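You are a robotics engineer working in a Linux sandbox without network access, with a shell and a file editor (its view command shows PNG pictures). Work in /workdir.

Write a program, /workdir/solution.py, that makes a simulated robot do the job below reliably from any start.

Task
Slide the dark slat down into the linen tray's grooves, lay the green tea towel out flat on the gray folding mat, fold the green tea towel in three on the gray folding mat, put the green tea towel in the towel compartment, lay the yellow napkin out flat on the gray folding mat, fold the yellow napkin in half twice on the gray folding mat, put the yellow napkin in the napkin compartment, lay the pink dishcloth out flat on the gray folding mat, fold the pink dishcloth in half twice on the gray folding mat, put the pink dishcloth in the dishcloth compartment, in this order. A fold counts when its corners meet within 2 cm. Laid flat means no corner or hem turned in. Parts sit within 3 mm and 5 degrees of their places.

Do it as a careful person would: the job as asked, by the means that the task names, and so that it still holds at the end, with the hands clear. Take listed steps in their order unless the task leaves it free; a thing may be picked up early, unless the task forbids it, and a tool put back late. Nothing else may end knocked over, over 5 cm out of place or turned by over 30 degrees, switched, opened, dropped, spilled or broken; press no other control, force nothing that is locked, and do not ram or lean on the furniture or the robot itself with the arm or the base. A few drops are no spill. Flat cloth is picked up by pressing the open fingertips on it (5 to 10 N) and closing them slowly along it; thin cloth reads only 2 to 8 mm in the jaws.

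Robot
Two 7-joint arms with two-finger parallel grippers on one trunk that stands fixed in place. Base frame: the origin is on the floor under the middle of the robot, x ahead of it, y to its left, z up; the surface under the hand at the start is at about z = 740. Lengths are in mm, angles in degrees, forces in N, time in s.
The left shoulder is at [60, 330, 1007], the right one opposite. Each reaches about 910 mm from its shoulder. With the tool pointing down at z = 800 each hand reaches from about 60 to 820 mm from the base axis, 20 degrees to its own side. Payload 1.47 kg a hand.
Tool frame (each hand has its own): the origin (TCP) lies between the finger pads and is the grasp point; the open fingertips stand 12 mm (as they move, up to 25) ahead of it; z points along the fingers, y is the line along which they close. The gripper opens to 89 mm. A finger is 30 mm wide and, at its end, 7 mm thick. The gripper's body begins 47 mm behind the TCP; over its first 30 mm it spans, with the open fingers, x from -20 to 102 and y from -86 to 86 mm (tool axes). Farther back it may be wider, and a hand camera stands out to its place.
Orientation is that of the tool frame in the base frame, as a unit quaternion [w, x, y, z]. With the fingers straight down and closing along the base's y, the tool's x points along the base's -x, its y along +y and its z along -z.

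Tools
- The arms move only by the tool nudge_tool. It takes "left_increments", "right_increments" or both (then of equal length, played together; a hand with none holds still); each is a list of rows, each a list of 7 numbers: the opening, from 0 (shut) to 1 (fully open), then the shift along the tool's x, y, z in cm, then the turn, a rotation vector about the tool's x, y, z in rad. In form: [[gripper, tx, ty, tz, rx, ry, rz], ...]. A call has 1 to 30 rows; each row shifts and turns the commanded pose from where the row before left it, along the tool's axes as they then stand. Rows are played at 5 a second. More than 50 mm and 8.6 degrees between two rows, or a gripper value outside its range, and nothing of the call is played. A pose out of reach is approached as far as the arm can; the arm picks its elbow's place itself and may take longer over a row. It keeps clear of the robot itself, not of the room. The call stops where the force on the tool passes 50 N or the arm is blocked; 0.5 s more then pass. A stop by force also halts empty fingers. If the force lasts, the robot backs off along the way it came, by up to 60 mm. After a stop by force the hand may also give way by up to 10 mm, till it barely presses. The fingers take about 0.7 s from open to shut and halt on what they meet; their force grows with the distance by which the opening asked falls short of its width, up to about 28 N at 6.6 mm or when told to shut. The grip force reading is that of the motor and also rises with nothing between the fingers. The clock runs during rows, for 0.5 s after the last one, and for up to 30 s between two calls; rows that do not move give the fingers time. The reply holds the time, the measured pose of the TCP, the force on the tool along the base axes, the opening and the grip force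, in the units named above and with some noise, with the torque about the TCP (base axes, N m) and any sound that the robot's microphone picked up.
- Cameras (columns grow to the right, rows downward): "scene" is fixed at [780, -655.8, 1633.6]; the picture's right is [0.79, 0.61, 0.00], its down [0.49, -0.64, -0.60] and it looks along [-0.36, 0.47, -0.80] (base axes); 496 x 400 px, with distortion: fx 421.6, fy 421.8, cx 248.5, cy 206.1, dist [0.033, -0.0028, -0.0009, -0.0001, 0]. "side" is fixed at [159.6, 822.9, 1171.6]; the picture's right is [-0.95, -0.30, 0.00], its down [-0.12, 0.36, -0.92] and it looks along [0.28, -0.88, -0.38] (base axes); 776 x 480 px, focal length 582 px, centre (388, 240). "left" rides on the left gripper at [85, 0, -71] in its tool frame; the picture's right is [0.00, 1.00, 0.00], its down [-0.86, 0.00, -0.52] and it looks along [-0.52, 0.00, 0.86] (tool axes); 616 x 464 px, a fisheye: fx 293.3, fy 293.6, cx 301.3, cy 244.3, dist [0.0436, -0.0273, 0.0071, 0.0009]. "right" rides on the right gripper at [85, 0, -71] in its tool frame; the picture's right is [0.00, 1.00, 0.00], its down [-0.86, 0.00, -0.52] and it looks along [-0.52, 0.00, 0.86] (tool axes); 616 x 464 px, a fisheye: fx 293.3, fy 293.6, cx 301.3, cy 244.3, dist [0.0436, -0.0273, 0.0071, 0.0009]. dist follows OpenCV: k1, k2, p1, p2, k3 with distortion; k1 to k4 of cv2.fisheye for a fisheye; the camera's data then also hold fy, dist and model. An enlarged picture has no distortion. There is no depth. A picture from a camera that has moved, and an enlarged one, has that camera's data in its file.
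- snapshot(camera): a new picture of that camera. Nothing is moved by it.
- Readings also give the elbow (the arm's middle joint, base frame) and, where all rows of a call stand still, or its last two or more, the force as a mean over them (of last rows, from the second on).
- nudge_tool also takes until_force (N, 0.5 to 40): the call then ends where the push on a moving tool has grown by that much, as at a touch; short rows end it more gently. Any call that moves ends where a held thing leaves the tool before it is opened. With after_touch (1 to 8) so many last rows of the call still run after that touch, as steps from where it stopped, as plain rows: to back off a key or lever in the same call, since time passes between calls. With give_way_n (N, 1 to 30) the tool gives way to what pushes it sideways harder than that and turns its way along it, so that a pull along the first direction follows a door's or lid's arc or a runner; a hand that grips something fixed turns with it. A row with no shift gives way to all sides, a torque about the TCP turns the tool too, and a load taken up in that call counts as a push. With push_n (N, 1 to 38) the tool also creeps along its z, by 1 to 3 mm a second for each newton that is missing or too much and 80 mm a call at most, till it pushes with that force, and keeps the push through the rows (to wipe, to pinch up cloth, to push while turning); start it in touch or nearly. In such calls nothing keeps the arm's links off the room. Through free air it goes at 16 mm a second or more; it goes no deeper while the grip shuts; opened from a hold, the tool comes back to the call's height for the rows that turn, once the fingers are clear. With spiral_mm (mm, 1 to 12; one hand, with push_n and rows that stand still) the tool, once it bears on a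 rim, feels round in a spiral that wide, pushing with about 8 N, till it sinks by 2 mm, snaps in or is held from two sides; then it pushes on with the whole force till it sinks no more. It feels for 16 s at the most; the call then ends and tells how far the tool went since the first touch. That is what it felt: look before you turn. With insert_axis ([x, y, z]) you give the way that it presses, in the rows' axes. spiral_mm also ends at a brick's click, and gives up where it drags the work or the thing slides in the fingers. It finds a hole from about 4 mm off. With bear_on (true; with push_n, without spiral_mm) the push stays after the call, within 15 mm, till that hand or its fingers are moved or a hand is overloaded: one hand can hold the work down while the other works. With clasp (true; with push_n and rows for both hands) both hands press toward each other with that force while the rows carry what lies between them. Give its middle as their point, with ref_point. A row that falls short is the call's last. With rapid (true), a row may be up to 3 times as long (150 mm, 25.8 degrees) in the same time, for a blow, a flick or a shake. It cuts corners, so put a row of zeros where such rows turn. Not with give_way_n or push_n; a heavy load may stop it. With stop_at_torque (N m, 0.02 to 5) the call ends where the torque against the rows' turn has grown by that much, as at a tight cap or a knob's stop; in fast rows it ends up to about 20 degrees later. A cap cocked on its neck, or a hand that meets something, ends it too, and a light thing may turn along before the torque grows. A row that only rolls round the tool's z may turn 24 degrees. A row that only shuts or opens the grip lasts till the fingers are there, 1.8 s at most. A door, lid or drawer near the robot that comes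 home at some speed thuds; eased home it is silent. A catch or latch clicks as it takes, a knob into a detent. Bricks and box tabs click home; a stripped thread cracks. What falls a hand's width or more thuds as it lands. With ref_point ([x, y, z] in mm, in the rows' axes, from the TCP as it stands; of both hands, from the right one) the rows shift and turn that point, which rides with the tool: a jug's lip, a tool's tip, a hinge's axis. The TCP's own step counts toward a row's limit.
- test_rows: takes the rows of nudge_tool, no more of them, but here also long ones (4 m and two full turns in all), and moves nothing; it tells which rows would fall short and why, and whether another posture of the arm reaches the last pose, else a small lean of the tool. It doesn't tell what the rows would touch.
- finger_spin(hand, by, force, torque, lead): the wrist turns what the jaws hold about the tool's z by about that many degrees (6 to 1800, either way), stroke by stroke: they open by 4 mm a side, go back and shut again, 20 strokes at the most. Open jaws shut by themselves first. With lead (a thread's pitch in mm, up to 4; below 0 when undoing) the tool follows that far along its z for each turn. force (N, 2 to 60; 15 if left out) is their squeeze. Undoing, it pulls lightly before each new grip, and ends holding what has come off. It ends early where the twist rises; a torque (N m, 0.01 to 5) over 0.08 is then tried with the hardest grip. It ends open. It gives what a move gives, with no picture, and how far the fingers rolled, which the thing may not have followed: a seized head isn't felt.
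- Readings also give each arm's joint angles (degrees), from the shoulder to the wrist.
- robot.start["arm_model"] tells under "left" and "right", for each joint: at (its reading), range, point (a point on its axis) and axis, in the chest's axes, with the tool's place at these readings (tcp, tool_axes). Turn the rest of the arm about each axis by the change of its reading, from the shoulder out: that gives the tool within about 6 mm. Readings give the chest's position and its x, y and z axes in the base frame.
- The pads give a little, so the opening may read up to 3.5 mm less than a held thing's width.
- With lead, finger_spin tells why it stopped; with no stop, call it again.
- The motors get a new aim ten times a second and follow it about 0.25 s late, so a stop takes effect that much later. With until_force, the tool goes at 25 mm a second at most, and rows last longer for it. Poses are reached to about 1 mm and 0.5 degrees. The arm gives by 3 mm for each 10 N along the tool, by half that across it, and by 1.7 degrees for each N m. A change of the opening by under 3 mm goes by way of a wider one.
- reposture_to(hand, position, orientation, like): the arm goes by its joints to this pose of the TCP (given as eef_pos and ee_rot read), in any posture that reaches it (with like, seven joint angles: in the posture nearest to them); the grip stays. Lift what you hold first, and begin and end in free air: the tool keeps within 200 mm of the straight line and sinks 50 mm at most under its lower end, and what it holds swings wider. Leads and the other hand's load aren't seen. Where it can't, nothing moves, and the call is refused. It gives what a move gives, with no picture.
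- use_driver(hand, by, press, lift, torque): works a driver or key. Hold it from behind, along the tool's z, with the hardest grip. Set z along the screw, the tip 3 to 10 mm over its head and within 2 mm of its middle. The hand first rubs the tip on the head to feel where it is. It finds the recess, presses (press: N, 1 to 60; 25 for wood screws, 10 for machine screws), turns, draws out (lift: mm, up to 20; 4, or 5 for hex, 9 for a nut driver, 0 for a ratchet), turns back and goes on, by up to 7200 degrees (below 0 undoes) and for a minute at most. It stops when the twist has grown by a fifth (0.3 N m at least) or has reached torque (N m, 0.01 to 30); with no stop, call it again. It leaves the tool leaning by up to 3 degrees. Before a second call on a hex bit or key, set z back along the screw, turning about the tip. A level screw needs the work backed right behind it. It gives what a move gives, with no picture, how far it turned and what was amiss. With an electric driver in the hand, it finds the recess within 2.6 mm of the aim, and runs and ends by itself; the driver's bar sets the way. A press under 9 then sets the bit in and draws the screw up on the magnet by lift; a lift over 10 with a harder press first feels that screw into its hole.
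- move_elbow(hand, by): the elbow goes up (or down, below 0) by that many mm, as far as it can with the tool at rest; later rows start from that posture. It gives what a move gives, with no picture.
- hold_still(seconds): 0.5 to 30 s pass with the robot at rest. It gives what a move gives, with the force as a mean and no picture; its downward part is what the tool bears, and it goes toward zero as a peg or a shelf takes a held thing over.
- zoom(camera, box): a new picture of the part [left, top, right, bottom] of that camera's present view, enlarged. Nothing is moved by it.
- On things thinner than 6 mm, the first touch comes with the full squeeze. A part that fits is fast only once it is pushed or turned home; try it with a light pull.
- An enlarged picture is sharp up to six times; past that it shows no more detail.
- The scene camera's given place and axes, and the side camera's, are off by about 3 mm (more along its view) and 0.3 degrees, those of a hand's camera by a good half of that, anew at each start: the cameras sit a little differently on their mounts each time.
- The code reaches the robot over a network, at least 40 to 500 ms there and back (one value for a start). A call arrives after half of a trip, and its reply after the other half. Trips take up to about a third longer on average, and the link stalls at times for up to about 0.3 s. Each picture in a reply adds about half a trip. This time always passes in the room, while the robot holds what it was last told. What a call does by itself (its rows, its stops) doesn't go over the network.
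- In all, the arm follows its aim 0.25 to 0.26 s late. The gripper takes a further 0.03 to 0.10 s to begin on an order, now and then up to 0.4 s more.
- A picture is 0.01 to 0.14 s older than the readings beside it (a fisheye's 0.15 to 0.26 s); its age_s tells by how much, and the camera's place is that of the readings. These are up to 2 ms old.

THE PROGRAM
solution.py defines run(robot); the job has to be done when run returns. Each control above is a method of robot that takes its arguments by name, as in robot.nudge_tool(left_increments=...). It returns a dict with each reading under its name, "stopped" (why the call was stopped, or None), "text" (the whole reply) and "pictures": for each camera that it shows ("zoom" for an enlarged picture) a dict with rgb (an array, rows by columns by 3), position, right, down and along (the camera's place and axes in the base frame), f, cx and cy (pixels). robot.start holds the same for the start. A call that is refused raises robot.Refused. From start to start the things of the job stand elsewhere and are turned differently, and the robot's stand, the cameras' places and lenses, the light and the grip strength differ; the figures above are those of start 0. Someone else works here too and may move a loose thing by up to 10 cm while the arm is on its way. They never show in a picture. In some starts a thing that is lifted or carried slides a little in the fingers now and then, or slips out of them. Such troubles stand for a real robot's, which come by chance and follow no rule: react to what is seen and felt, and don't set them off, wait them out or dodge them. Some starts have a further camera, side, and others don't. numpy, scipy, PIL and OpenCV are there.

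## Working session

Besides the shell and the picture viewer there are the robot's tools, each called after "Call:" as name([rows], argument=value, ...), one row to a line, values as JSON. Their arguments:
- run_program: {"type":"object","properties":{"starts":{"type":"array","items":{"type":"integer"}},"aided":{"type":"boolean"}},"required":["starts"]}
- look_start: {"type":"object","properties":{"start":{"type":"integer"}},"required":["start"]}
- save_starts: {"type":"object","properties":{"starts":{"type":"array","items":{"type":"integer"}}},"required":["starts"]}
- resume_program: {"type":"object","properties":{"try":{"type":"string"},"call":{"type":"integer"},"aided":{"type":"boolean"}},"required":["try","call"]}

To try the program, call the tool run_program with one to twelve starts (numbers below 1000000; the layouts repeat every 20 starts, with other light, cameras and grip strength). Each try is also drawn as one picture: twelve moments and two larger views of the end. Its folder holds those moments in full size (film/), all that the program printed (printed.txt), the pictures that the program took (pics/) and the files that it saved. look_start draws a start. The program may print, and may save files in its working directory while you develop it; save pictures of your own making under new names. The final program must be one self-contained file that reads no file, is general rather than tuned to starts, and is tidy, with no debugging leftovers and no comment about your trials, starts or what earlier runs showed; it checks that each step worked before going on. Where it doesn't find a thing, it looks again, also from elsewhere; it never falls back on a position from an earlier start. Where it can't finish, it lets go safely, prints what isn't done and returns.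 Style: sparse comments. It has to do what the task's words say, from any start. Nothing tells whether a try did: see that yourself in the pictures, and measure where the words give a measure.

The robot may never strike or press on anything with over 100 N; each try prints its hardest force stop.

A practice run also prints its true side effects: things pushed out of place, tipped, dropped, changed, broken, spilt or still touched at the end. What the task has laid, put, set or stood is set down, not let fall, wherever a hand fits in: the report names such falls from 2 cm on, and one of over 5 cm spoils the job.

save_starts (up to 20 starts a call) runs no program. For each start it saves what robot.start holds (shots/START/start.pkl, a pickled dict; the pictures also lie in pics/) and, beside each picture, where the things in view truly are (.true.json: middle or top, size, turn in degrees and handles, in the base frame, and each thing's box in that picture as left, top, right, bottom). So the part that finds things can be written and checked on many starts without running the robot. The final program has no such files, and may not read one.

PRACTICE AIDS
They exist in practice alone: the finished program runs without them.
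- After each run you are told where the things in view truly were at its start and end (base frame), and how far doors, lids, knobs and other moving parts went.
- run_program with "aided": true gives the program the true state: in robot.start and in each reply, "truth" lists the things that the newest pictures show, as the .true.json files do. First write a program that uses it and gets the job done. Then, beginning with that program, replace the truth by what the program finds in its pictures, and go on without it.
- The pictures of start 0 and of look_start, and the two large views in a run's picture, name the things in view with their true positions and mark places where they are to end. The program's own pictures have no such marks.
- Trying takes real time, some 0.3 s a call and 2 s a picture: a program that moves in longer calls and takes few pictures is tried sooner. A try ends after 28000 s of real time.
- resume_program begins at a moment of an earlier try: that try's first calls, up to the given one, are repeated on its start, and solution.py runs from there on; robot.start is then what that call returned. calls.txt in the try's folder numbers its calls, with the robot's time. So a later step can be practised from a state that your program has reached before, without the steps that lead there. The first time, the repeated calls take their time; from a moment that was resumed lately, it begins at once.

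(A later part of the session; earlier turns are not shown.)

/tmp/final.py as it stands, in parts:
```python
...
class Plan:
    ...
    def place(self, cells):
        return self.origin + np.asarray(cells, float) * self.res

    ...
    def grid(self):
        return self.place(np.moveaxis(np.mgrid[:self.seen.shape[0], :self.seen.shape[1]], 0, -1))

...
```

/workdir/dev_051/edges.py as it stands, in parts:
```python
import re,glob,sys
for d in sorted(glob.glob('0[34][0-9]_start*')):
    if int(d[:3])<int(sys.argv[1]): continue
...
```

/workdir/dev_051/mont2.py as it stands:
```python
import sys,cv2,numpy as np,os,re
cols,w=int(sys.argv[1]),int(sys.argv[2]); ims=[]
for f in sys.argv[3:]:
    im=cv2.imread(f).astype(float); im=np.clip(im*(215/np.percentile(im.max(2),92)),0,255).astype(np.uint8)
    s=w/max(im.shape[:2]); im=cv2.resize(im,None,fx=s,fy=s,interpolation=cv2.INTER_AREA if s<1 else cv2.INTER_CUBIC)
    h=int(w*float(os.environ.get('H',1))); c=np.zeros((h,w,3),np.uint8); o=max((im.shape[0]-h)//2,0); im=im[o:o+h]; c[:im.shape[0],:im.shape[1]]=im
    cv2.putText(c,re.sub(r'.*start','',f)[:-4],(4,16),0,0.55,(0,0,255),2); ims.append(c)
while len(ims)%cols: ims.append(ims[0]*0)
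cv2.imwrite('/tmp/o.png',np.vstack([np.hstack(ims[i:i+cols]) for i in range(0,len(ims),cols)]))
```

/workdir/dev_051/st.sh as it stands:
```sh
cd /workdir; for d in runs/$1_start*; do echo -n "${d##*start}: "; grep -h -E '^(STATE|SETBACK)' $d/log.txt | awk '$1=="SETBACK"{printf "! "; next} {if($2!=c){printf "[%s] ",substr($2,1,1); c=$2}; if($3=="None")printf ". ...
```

```bash
cd /workdir; python3 dev/final.py solution.py; r=$(ls -d runs/*_start80 | tail -1 | cut -c6-8); echo $r; bash dev/st.sh $r; cd runs; sed -i 's/0\[34\]\[0-9\]/0[345][0-9]/' ../dev/edges.py; python3 ../dev/edges.py 51 | sort -s -k1,1 | sed 's/ [lr] \[.*Fz / /' | cut -c1-140; H=0.8 python3 ../dev/mont2.py 6 320 ${r}_start*/near*_end.jpg
```

```text
undefined set()
unused {'grid'}
unused in patches {'count'}
1756 lines; longest 123
051
71: [g] ........... 0@316  1@339  2@365 [y] .... 0@474 .....! ........ 0@819  1@838  2@876  3@897 [p] ........... 0@1152 ........................ 0@1661  1@1688 ........ 0@1888  end 1888
72: [g] .... 0@154 ... 0@246  1@263  2@289 [y] ... 0@378  1@401 .... 0@574 .............! ....... 0@1065 .. 0@1118  1@1138 ............ 0@1439  1@1458  2@1494 .............. 0@1800  1@1820  2@1858  end 1858
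73: [g] ........... 0@318  1@338  2@387 [y] ... 0@461 . 0@501  1@520 ............................ 0@1081  1@1100  2@1134  3@1171 [p] ........ 0@1349  1@1367  2@1400  3@1423  end 1423
74: [g] ....... 0@255 ....... 0@445  1@463  2@490 [y] .... 0@601 ..! ........ 0@884  1@905  2@943  3@966 [p] .... 0@1077 .... 0@1191  1@1216  2@1251  3@1278  end 1278
75: [g] ........ 0@293  1@318  2@349 [y] ..... 0@489  1@513  2@554  3@598 [p] .... 0@703  1@724  2@766  3@807  end 807
76: [g] ...... 0@207  1@227  2@254 [y] ... 0@331  1@352  2@386  3@409 [p] .....! ..............! .. 0@872 ..... 0@1001  1@1020 .............. 0@1365  1@1384 .............. 0@1770 .. 0@1842  1@1860 .! ... end 2018
77: [g] ....... 0@210  1@229 ......... 0@441  1@459  2@502 [y] ... 0@582 . 0@623 . 0@666  1@685 ............! .....! ..... 0@1268  1@1288 ............. 0@1641  1@1662  2@1710 ..... end 1825
78: [g] ........ 0@284 ! ....... 0@490  1@508  2@544 [y] ....! ....... 0@816 ..... 0@941  1@962  2@999  3@1020 [p] ........... 0@1244  1@1266  2@1303  3@1355  end 1355
79: [g] .... 0@145  1@165  2@205 [y] ......! . 0@379  1@398  2@432  3@452 [p] ....... 0@600 ... 0@671 ............. 0@991  1@1009 ...... 0@1191  1@1214  2@1246  3@1272  end 1272
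80: [g] ...... 0@208  1@226  2@250 [y] ... 0@328  1@351 .. 0@435  1@459  2@492  3@513 [p] ....! ..! .........! ................... 0@1300  1@1318  2@1349  3@1403  end 1403
Q 051 71 33 edge 45  3.0 w ['3.6', '3.6', '38.0'] 1 -> 17694.0 True [136. 136. 129. 130.] misfit 12.4 2
Q 051 71 74 edge 45  2.4 w ['4.1', '4.1', '37.9'] 1 -> 18333.0 True [127. 142. 133. 136.] misfit 3.9 None
Q 051 72 15 edge 45  2.4 w ['10.1', '6.5', '26.1'] 5 -> 18449.0 True [142. 129. 133. 144.] misfit 23.9 None
Q 051 72 50 edge 45  4.4 w ['4.0', '4.0', '38.0'] 1 -> 19095.0 True [135. 143. 133. 141.] misfit 7.2 None
Q 051 72 65 edge 45  2.9 w ['2.7', '2.7', '37.5'] 1 -> 18381.0 True [135. 135. 135. 135.] misfit 8.9 2
Q 051 72 83 edge 45  4.2 w ['2.5', '2.5', '37.8'] 1 -> 18510.0 True [138. 137. 133. 134.] misfit 7.2 2
Q 051 73 22 edge 45  2.6 w ['7.4', '7.4', '26.0'] 2 -> 18191.0 True [150. 128. 140. 123.] misfit 13.1 None
Q 051 73 54 edge 45  2.0 w ['3.8', '3.8', '37.5'] 1 -> 18364.0 True [135. 138. 134. 132.] misfit 6.2 2
Q 051 73 68 edge 45  3.8 w ['4.4', '4.4', '37.9'] 1 -> 17399.0 True [131. 130. 131. 132.] misfit 5.0 2
Q 051 74 34 edge 45  4.7 w ['3.7', '3.7', '38.5'] 1 -> 18514.0 True [135. 135. 135. 136.] misfit 4.0 2
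Q 051 74 48 edge 45  2.4 w ['4.9', '4.9', '37.8'] 1 -> 16727.0 True [138. 117. 128. 132.] misfit 6.8 2
Q 051 75 17 edge 45  4.4 w ['3.0', '3.0', '37.6'] 1 -> 18460.0 True [139. 135. 132. 134.] misfit 7.9 2
Q 051 75 27 edge 45  3.1 w ['3.4', '3.4', '37.4'] 1 -> 17666.0 True [134. 134. 128. 133.] misfit 5.9 2
Q 051 76 13 edge 45  2.9 w ['2.7', '2.7', '37.6'] 1 -> 17656.0 True [130. 128. 133. 137.] misfit 5.2 2
Q 051 76 45 edge 45  4.5 w ['3.1', '3.1', '37.8'] 1 -> 17114.0 True [135. 127. 127. 133.] misfit 8.3 None
Q 051 76 62 edge 45  4.9 w ['9.3', '9.3', '25.7'] 5 -> 18453.0 True [141. 134. 137. 130.] misfit 6.2 None
Q 051 76 86 edge 45  2.4 w ['8.8', '7.0', '26.0'] 5 -> 18656.0 True [126. 142. 133. 145.] misfit 6.5 None
Q 051 77 30 edge 45  3.9 w ['2.4', '2.4', '37.4'] 1 -> 19379.0 True [145. 139. 132. 141.] misfit 17.0 None
Q 051 77 55 edge 45  3.4 w ['2.5', '2.5', '37.9'] 1 -> 20590.0 True [134. 131. 141. 178.] misfit 16.0 None
Q 051 77 71 edge 45  2.3 w ['9.9', '3.6', '25.5'] 2 -> 17761.0 True [132. 131. 132. 135.] misfit 5.6 2
Q 051 78 38 edge 45  4.1 w ['3.3', '3.3', '37.7'] 1 -> 17926.0 True [134. 131. 133. 134.] misfit 3.1 2
Q 051 78 54 edge 45  3.1 w ['3.2', '3.2', '38.5'] 1 -> 17614.0 True [132. 133. 130. 132.] misfit 5.9 2
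Q 051 79 16 edge 45  4.0 w ['2.4', '2.4', '37.5'] 1 -> 18159.0 True [133. 131. 136. 137.] misfit 8.5 2
Q 051 79 46 edge 45  2.8 w ['3.7', '3.7', '38.0'] 1 -> 18489.0 True [140. 138. 131. 135.] misfit 14.7 None
Q 051 79 55 edge 45  4.2 w ['3.8', '3.8', '37.6'] 1 -> 16133.0 True [136. 117. 120. 135.] misfit 7.9 2
Q 051 80 13 edge 45  4.0 w ['3.2', '3.2', '38.0'] 1 -> 18645.0 True [139. 127. 140. 141.] misfit 18.6 None
Q 051 80 18 edge 45  3.2 w ['2.7', '2.7', '37.5'] 1 -> 17396.0 True [134. 130. 125. 139.] misfit 9.5 2
Q 051 80 57 edge 45  3.2 w ['3.8', '3.8', '37.7'] 1 -> 17616.0 True [131. 131. 137. 129.] misfit 4.1 2
S 051 71 35 edge 52  3.4 w ['4.5', '3.9', '3.9'] 1 -> 17750.0 True [131. 132. 134. 133.] misfit 11.0 3
S 051 72 16 edge 49  4.2 w ['9.7', '8.8', '25.8'] 4 -> 18449.0 True [142. 129. 133. 144.] misfit 23.9 None
S 051 72 17 edge 43  2.8 w ['8.7', '2.4', '25.9'] 3 -> 18449.0 True [142. 129. 133. 144.] misfit 23.9 None
S 051 72 18 edge 54  2.0 w ['8.9', '3.0', '26.0'] 2 -> 18449.0 True [142. 129. 133. 144.] misfit 23.9 None
S 051 72 19 edge 47  2.7 w ['2.7', '2.7', '37.8'] 1 -> 18449.0 True [142. 129. 133. 144.] misfit 23.9 None
S 051 72 67 edge 52  3.1 w ['2.3', '2.3', '2.3'] 1 -> 28246.0 True [127. 253. 133. 219.] misfit 45.0 None
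S 051 73 13 edge 49  4.4 w ['10.3', '3.4', '25.7'] 2 -> 39740.0 True [151. 270. 144. 268.] misfit 12.1 2
S 051 73 14 edge 43  3.9 w ['3.5', '3.5', '3.9'] 1 -> 39740.0 True [151. 270. 144. 268.] misfit 12.1 2
S 051 73 23 edge 49  2.5 w ['3.5', '3.5', '37.6'] 1 -> 18191.0 True [150. 128. 140. 123.] misfit 13.1 None
S 051 73 56 edge 52  2.9 w ['10.3', '4.4', '26.6'] 2 -> 17926.0 True [138. 135. 125. 136.] misfit 7.4 3
S 051 73 57 edge 56  6.0 w ['3.9', '3.7', '3.7'] 1 -> 17926.0 True [138. 135. 125. 136.] misfit 7.4 3
S 051 73 70 edge 52  2.4 w ['4.9', '4.1', '4.1'] 1 -> 16547.0 True [127. 128. 127. 130.] misfit 4.2 3
S 051 74 36 edge 52  5.1 w ['7.2', '6.8', '6.4'] 1 -> 18146.0 True [138. 132. 135. 131.] misfit 4.2 3
S 051 74 50 edge 52  2.5 w ['7.0', '6.0', '5.8'] 1 -> 15727.0 True [133. 128. 113. 128.] misfit 8.1 3
S 051 75 19 edge 52  2.2 w ['11.9', '4.1', '25.8'] 2 -> 16095.0 True [121. 135. 116. 135.] misfit 7.6 3
S 051 75 20 edge 56  7.9 w ['4.5', '3.8', '3.8'] 1 -> 16095.0 True [121. 135. 116. 135.] misfit 7.6 3
S 051 75 29 edge 52  2.3 w ['7.8', '6.7', '25.7'] 2 -> 15201.0 True [105. 131. 125. 130.] misfit 5.4 3
S 051 75 30 edge 56  4.0 w ['7.5', '6.8', '6.7'] 1 -> 15201.0 True [105. 131. 125. 130.] misfit 5.4 3
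S 051 76 15 edge 52  5.6 w ['5.0', '4.9', '4.4'] 1 -> 17439.0 True [133. 129. 137. 127.] misfit 8.8 3
S 051 76 63 edge 49  3.1 w ['7.5', '6.6', '26.3'] 4 -> 18453.0 True [141. 134. 137. 130.] misfit 6.2 None
S 051 76 64 edge 43  3.0 w ['9.1', '9.1', '25.9'] 3 -> 18453.0 True [141. 134. 137. 130.] misfit 6.2 None
S 051 76 65 edge 54  3.0 w ['7.1', '6.6', '25.6'] 2 -> 18453.0 True [141. 134. 137. 130.] misfit 6.2 None
S 051 76 66 edge 47  3.1 w ['8.4', '8.4', '37.7'] 1 -> 18453.0 True [141. 134. 137. 130.] misfit 6.2 None
S 051 76 87 edge 49  2.8 w ['7.8', '7.8', '26.4'] 4 -> 18656.0 True [126. 142. 133. 145.] misfit 6.5 None
S 051 76 88 edge 43  3.0 w ['7.9', '7.5', '25.7'] 3 -> 18656.0 True [126. 142. 133. 145.] misfit 6.5 None
S 051 76 89 edge 54  2.4 w ['9.4', '9.4', '26.1'] 2 -> 18656.0 True [126. 142. 133. 145.] misfit 6.5 None
S 051 76 90 edge 47  4.1 w ['7.2', '7.2', '37.4'] 1 -> 18656.0 True [126. 142. 133. 145.] misfit 6.5 None
S 051 77 20 edge 49  4.4 w ['4.2', '4.0', '4.0'] 1 -> 35912.0 True [147. 268. 121. 268.] misfit 7.1 2
S 051 77 72 edge 49  2.9 w ['3.9', '3.9', '38.0'] 1 -> 17761.0 True [132. 131. 132. 135.] misfit 5.6 2
S 051 77 74 edge 52  5.0 w ['2.3', '2.3', '2.3'] 1 -> 19813.0 True [385. 173. 157. 195.] misfit 175.0 None
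S 051 78 18 edge 49  4.4 w ['4.6', '4.6', '4.6'] 1 -> 39072.0 True [267. 146. 270. 144.] misfit 8.7 2
S 051 78 40 edge 52  2.6 w ['6.0', '4.7', '4.7'] 1 -> 17858.0 True [131. 133. 130. 136.] misfit 7.4 3
S 051 78 56 edge 52  4.0 w ['8.1', '6.9', '25.5'] 3 -> 17008.0 True [125. 125. 133. 135.] misfit 5.4 3
S 051 78 57 edge 56  2.4 w ['10.1', '10.2', '25.6'] 2 -> 17008.0 True [125. 125. 133. 135.] misfit 5.4 3
S 051 78 58 edge 50  4.6 w ['5.9', '5.1', '4.4'] 1 -> 17008.0 True [125. 125. 133. 135.] misfit 5.4 3
S 051 79 6 edge 49  6.6 w ['3.8', '3.8', '3.8'] 1 -> 39276.0 True [271. 141. 272. 147.] misfit 6.9 2
S 051 79 18 edge 52  4.4 w ['4.8', '4.3', '4.3'] 1 -> 18258.0 True [129. 133. 136. 138.] misfit 3.6 3
S 051 79 57 edge 52  2.6 w ['6.2', '4.9', '4.9'] 1 -> 15424.0 True [127. 117. 117. 134.] misfit 8.6 3
S 051 80 20 edge 52  2.8 w ['4.8', '4.8', '4.8'] 1 -> 17540.0 True [140. 142. 128. 122.] misfit 18.7 3
S 051 80 59 edge 52  2.5 w ['10.8', '8.5', '25.7'] 3 -> 15113.0 True [114. 127. 121. 126.] misfit 6.8 3
S 051 80 60 edge 56  3.4 w ['7.7', '5.5', '26.2'] 2 -> 15113.0 True [114. 127. 121. 126.] misfit 6.8 3
S 051 80 61 edge 50  4.2 w ['5.2', '5.2', '5.2'] 1 -> 15113.0 True [114. 127. 121. 126.] misfit 6.8 3
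T 051 71 12 edge 45  6.7 w ['6.8', '6.1', '5.7'] 1 -> 37627.0 True [275. 142. 264. 134.] misfit 9.1 2
T 051 72 9 edge 45  5.1 w ['5.6', '5.7', '5.7'] 1 -> 38442.0 True [266. 145. 269. 141.] misfit 5.4 2
T 051 73 12 edge 45  2.0 w ['9.9', '10.1', '26.6'] 3 -> 39740.0 True [151. 270. 144. 268.] misfit 12.1 2
T 051 74 16 edge 45  2.0 w ['6.0', '5.6', '5.2'] 1 -> 37118.0 True [266. 139. 269. 136.] misfit 8.0 2
T 051 75 9 edge 45  4.8 w ['6.4', '5.3', '4.7'] 1 -> 38400.0 True [267. 141. 269. 142.] misfit 4.7 2
T 051 76 7 edge 45  2.1 w ['6.8', '6.0', '4.7'] 1 -> 38274.0 True [144. 268. 141. 268.] misfit 8.9 2
T 051 77 8 edge 45  2.2 w ['4.9', '4.4', '3.7'] 1 -> 41672.0 True [204. 297. 105. 330.] misfit 47.8 None
T 051 77 19 edge 45  3.3 w ['7.0', '6.3', '26.0'] 2 -> 35912.0 True [147. 268. 121. 268.] misfit 7.1 2
T 051 78 17 edge 45  4.7 w ['10.7', '10.1', '25.8'] 2 -> 39072.0 True [267. 146. 270. 144.] misfit 8.7 2
T 051 79 5 edge 45  4.1 w ['7.6', '6.7', '25.6'] 2 -> 39276.0 True [271. 141. 272. 147.] misfit 6.9 2
T 051 80 7 edge 45  6.7 w ['6.0', '6.3', '6.3'] 1 -> 36931.0 True [140. 265. 135. 268.] misfit 9.1 2
```

View /tmp/o.png

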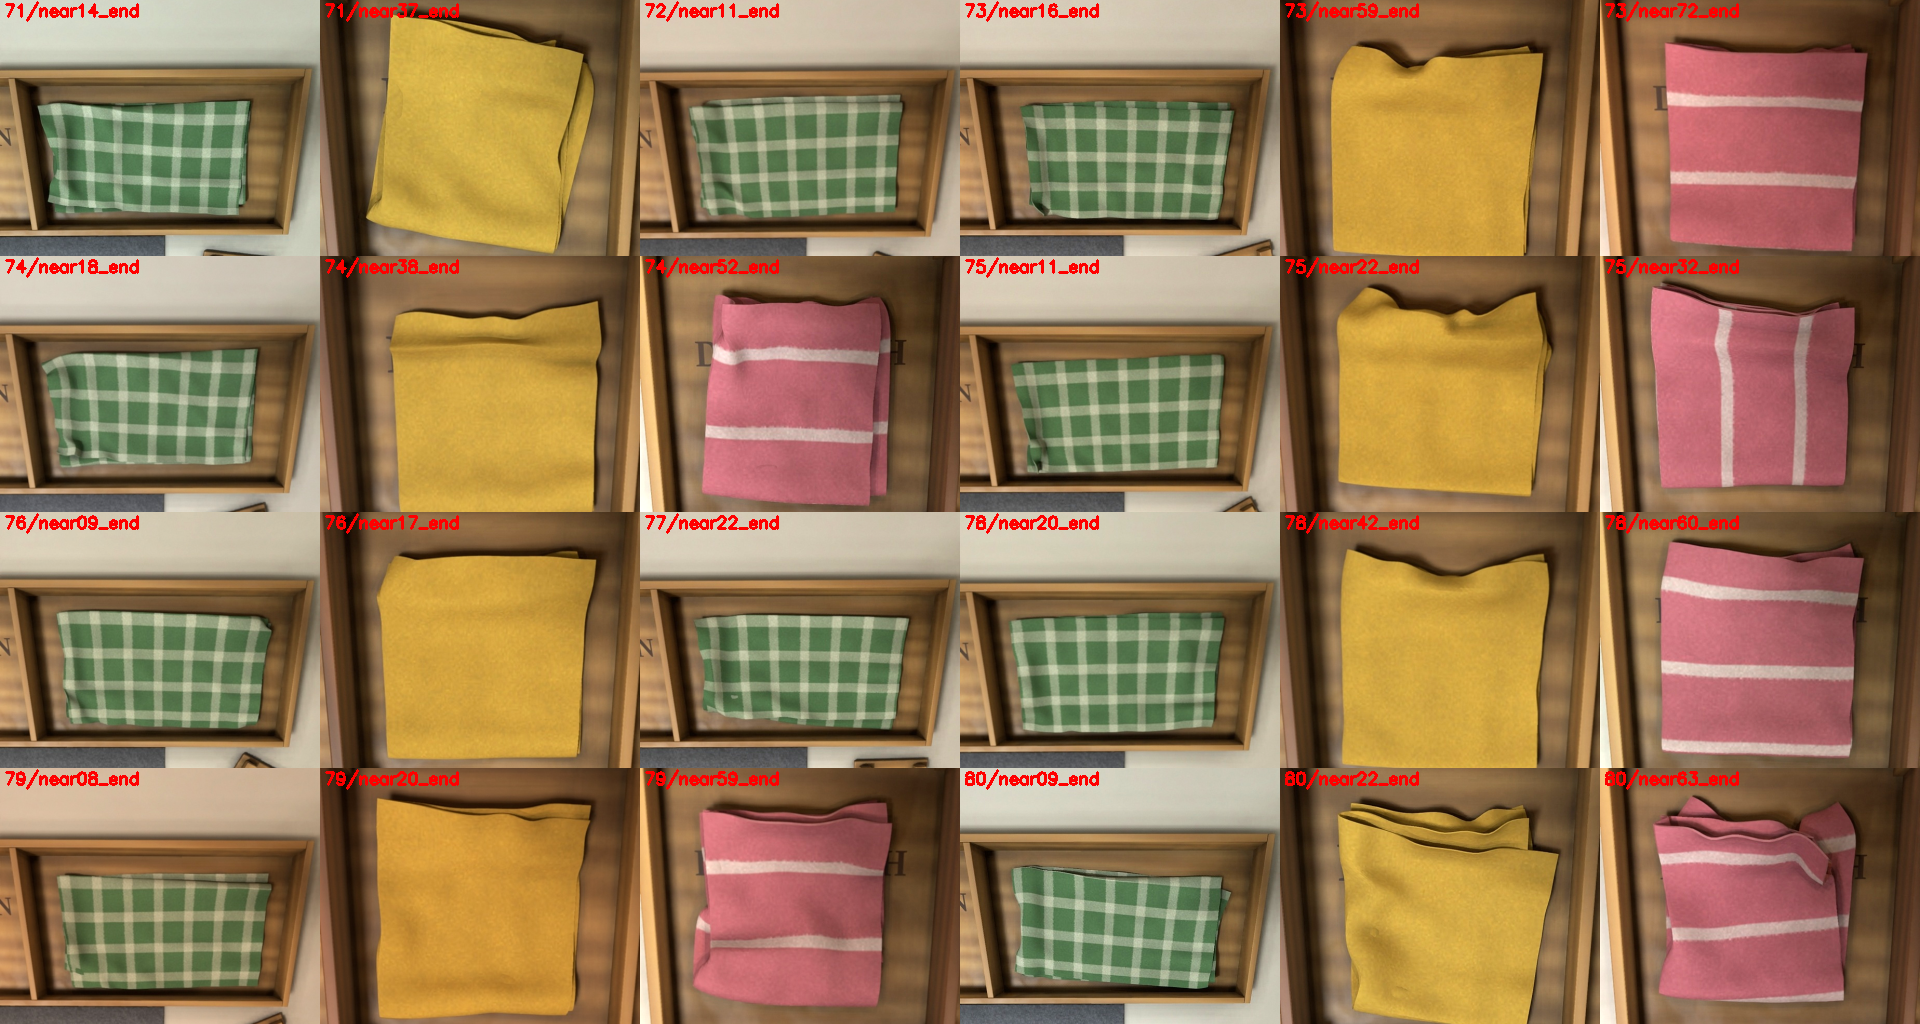

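```bash
cd /workdir && python3 -m py_compile solution.py && wc -l solution.py && grep -nE "DEV|open\(|truth|pickle|imwrite|\.save\(|PATIENCE" solution.py; echo ---; grep -n "def grid" -A12 dev/p2_see.py; echo ---; grep -n "def patches" -A16 dev/p2_see.py; echo ---; grep -nE "\.grid\(|\.grid\b" solution.py; echo ---; grep -nE "#" solution.py | head -60
```

```text
1756 solution.py
27:PATIENCE = 26000.0  # seconds after which the work is wound up
144:        return time.monotonic() - self.began > PATIENCE
1219:    def smooth_open(self, strokes, opening, layers=1):
1262:        self.smooth_open({hand: way}, max(length, 10), layers)
1463:        self.fingers.smooth_open({h: ahead * (1 + 2 * sweep / opening) for h in HANDS}, opening)
1516:        self.fingers.smooth_open({hand: heading(way)}, 44)
1615:        self.fingers.smooth_open({h: -stroke * hold.inward(h, rig.aim[h]) for h in HANDS}, self.PLEAT + 6)
---
50:    def grid(self):
51-        return self.place(np.moveaxis(np.mgrid[:self.seen.shape[0], :self.seen.shape[1]], 0, -1))
52-
53-    def colour(self, name):
54-        """Pixels surely of that colour, and pixels that may be."""
55-        r, b = self.red, self.blue
56-        if name == "green":
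57-            sure, maybe = (r < -0.15) & (b < -0.15), r + 0.45 * b < -0.085
58-            maybe &= r < 0.035
59-        elif name == "yellow":
60-            sure, maybe = (b < -0.75) & (r < -0.36 * b), (b < -0.38) & (r < -0.42 * b)
61-        else:
62-            sure, maybe = (r > 0.25) & (b > -0.15), (r + 0.5 * b > 0.09) & (b > -0.2)
---
78:    def patches(self, name, least):
79-        """The places of the cells of each patch of at least that area that looks like the thing."""
80-        mask = cv2.GaussianBlur(self.likeness(name).astype(np.float32), (0, 0), 1.2 / self.res) > 0.15
81-        labels, count = ndimage.label(mask)
82-        sizes = np.bincount(labels.ravel())[1:] * self.res ** 2
83-        return [self.place(np.argwhere(labels == i + 1)) for i in np.argsort(-sizes) if sizes[i] >= least]
84-
85-    def shadow(self, points):
86-        """Where points in space show on the plane."""
87-        d = np.asarray(points, float) - self.eye
88-        return self.eye[:2] + d[..., :2] * (self.z - self.eye[2]) / np.minimum(d[..., 2:], -5.0)
89-
90-    def cloth_mask(self, name):
91-        sure, maybe = self.colour(name)
92-        disc = lambda mm: cv2.getStructuringElement(cv2.MORPH_ELLIPSE, (int(mm / self.res) | 1,) * 2)
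93-        sure = cv2.morphologyEx(sure.astype(np.uint8), cv2.MORPH_OPEN, disc(3))
94-        mask = ((maybe & (cv2.dilate(sure, disc(33)) > 0)) | (sure > 0)).astype(np.uint8)
---
---
16:TIP = 24.3  # shut fingertips ahead of the TCP
27:PATIENCE = 26000.0  # seconds after which the work is wound up
471:        self.gaps = np.linalg.norm(rim[:, :, None] - line[::2], axis=3).min(2)  # from along each side to the outline
472:        self.ears = self.gaps[:, 0].copy()  # how much each corner lacks, going by its gap or its blunt tip
559:# Balls that enclose a hand: tool x, tool y, height above the fingertips, radius.
696:    GROOVE, DIVIDER = 169.0, -15.0  # along the tray from its middle, toward the end with the slat
857:    CARRY = 50.0  # over the rim, with room for the slat to slide in the fingers
861:        self.hand = self.grip = self.held = None  # who has the slat, and both their poses at one moment
1270:    bent: float  # how far the outline may stray from four straight sides
1271:    loose: int  # the corner of the outline at which the top layer has a corner of its own
1272:    smooth: bool = False  # whether the top must show no hem or kink far inside the outline
1277:    FLAP, SWEEP = 12.0, 10.0  # cloth left outside a pinch on a hem, and the inward sweep that turns it out
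1278:    PLEAT, HEM = 36.0, 15.0  # cloth gathered along a hem, and how far from the hem
1279:    BITES = 45.0, 49.0, 43.0, 54.0, 47.0  # how much of a folded edge is gathered, try by try
1280:    LEAN = 35.0  # of the fingers when they let such an edge go
1288:        self.place = None  # where to look for it
1289:        self.let_go = None  # where the two hands last let go of it
1290:        self.areas = []  # what it covered before each lay with two hands since it was last trailed
1291:        self.lays = self.mends = 0  # lays since it was last flat, and those of them that left it nearly flat
1292:        self.tried = []  # corners that were wiped since the last lay
1293:        self.misses = [0] * 4  # how often each stage was turned down
1411:    # Laying flat
1425:        pair, over = None, share > 0.85 and self.mends % 4 == 0  # what stays tucked under is brought to the top
1545:                # Off the diagonal, so that a square's other two corners do not come to lie on each other.
1631:    # Folding and stowing
```

```bash
cd /workdir && cp solution.py /tmp/solution_before_tidy.py && python3 - <<'E'
p='dev/p2_see.py'
s=open(p).read()
a='''    def grid(self):
        return self.place(np.moveaxis(np.mgrid[:self.seen.shape[0], :self.seen.shape[1]], 0, -1))

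'''
assert s.count(a)==1
s=s.replace(a,'')
b='''        labels, count = ndimage.label(mask)
        sizes = np.bincount(labels.ravel())[1:] * self.res ** 2
        return [self.place('''
assert s.count(b)==1
s=s.replace(b,b.replace('labels, count','labels, _'))
open(p,'w').write(s)
E
python3 dev/final.py solution.py; diff /tmp/solution_before_tidy.py solution.py; python3 -m py_compile solution.py && (cd /tmp && python3 -c "
import importlib.util as u
s=u.spec_from_file_location('solution','/workdir/solution.py'); m=u.module_from_spec(s)
import sys; sys.modules['solution']=m; s.loader.exec_module(m); print('run defined:', callable(m.run))")
```

```text
undefined set()
unused set()
1753 lines; longest 123
296,298d295
<     def grid(self):
<         return self.place(np.moveaxis(np.mgrid[:self.seen.shape[0], :self.seen.shape[1]], 0, -1))
< 
327c324
<         labels, count = ndimage.label(mask)
---
>         labels, _ = ndimage.label(mask)
run defined: True
```

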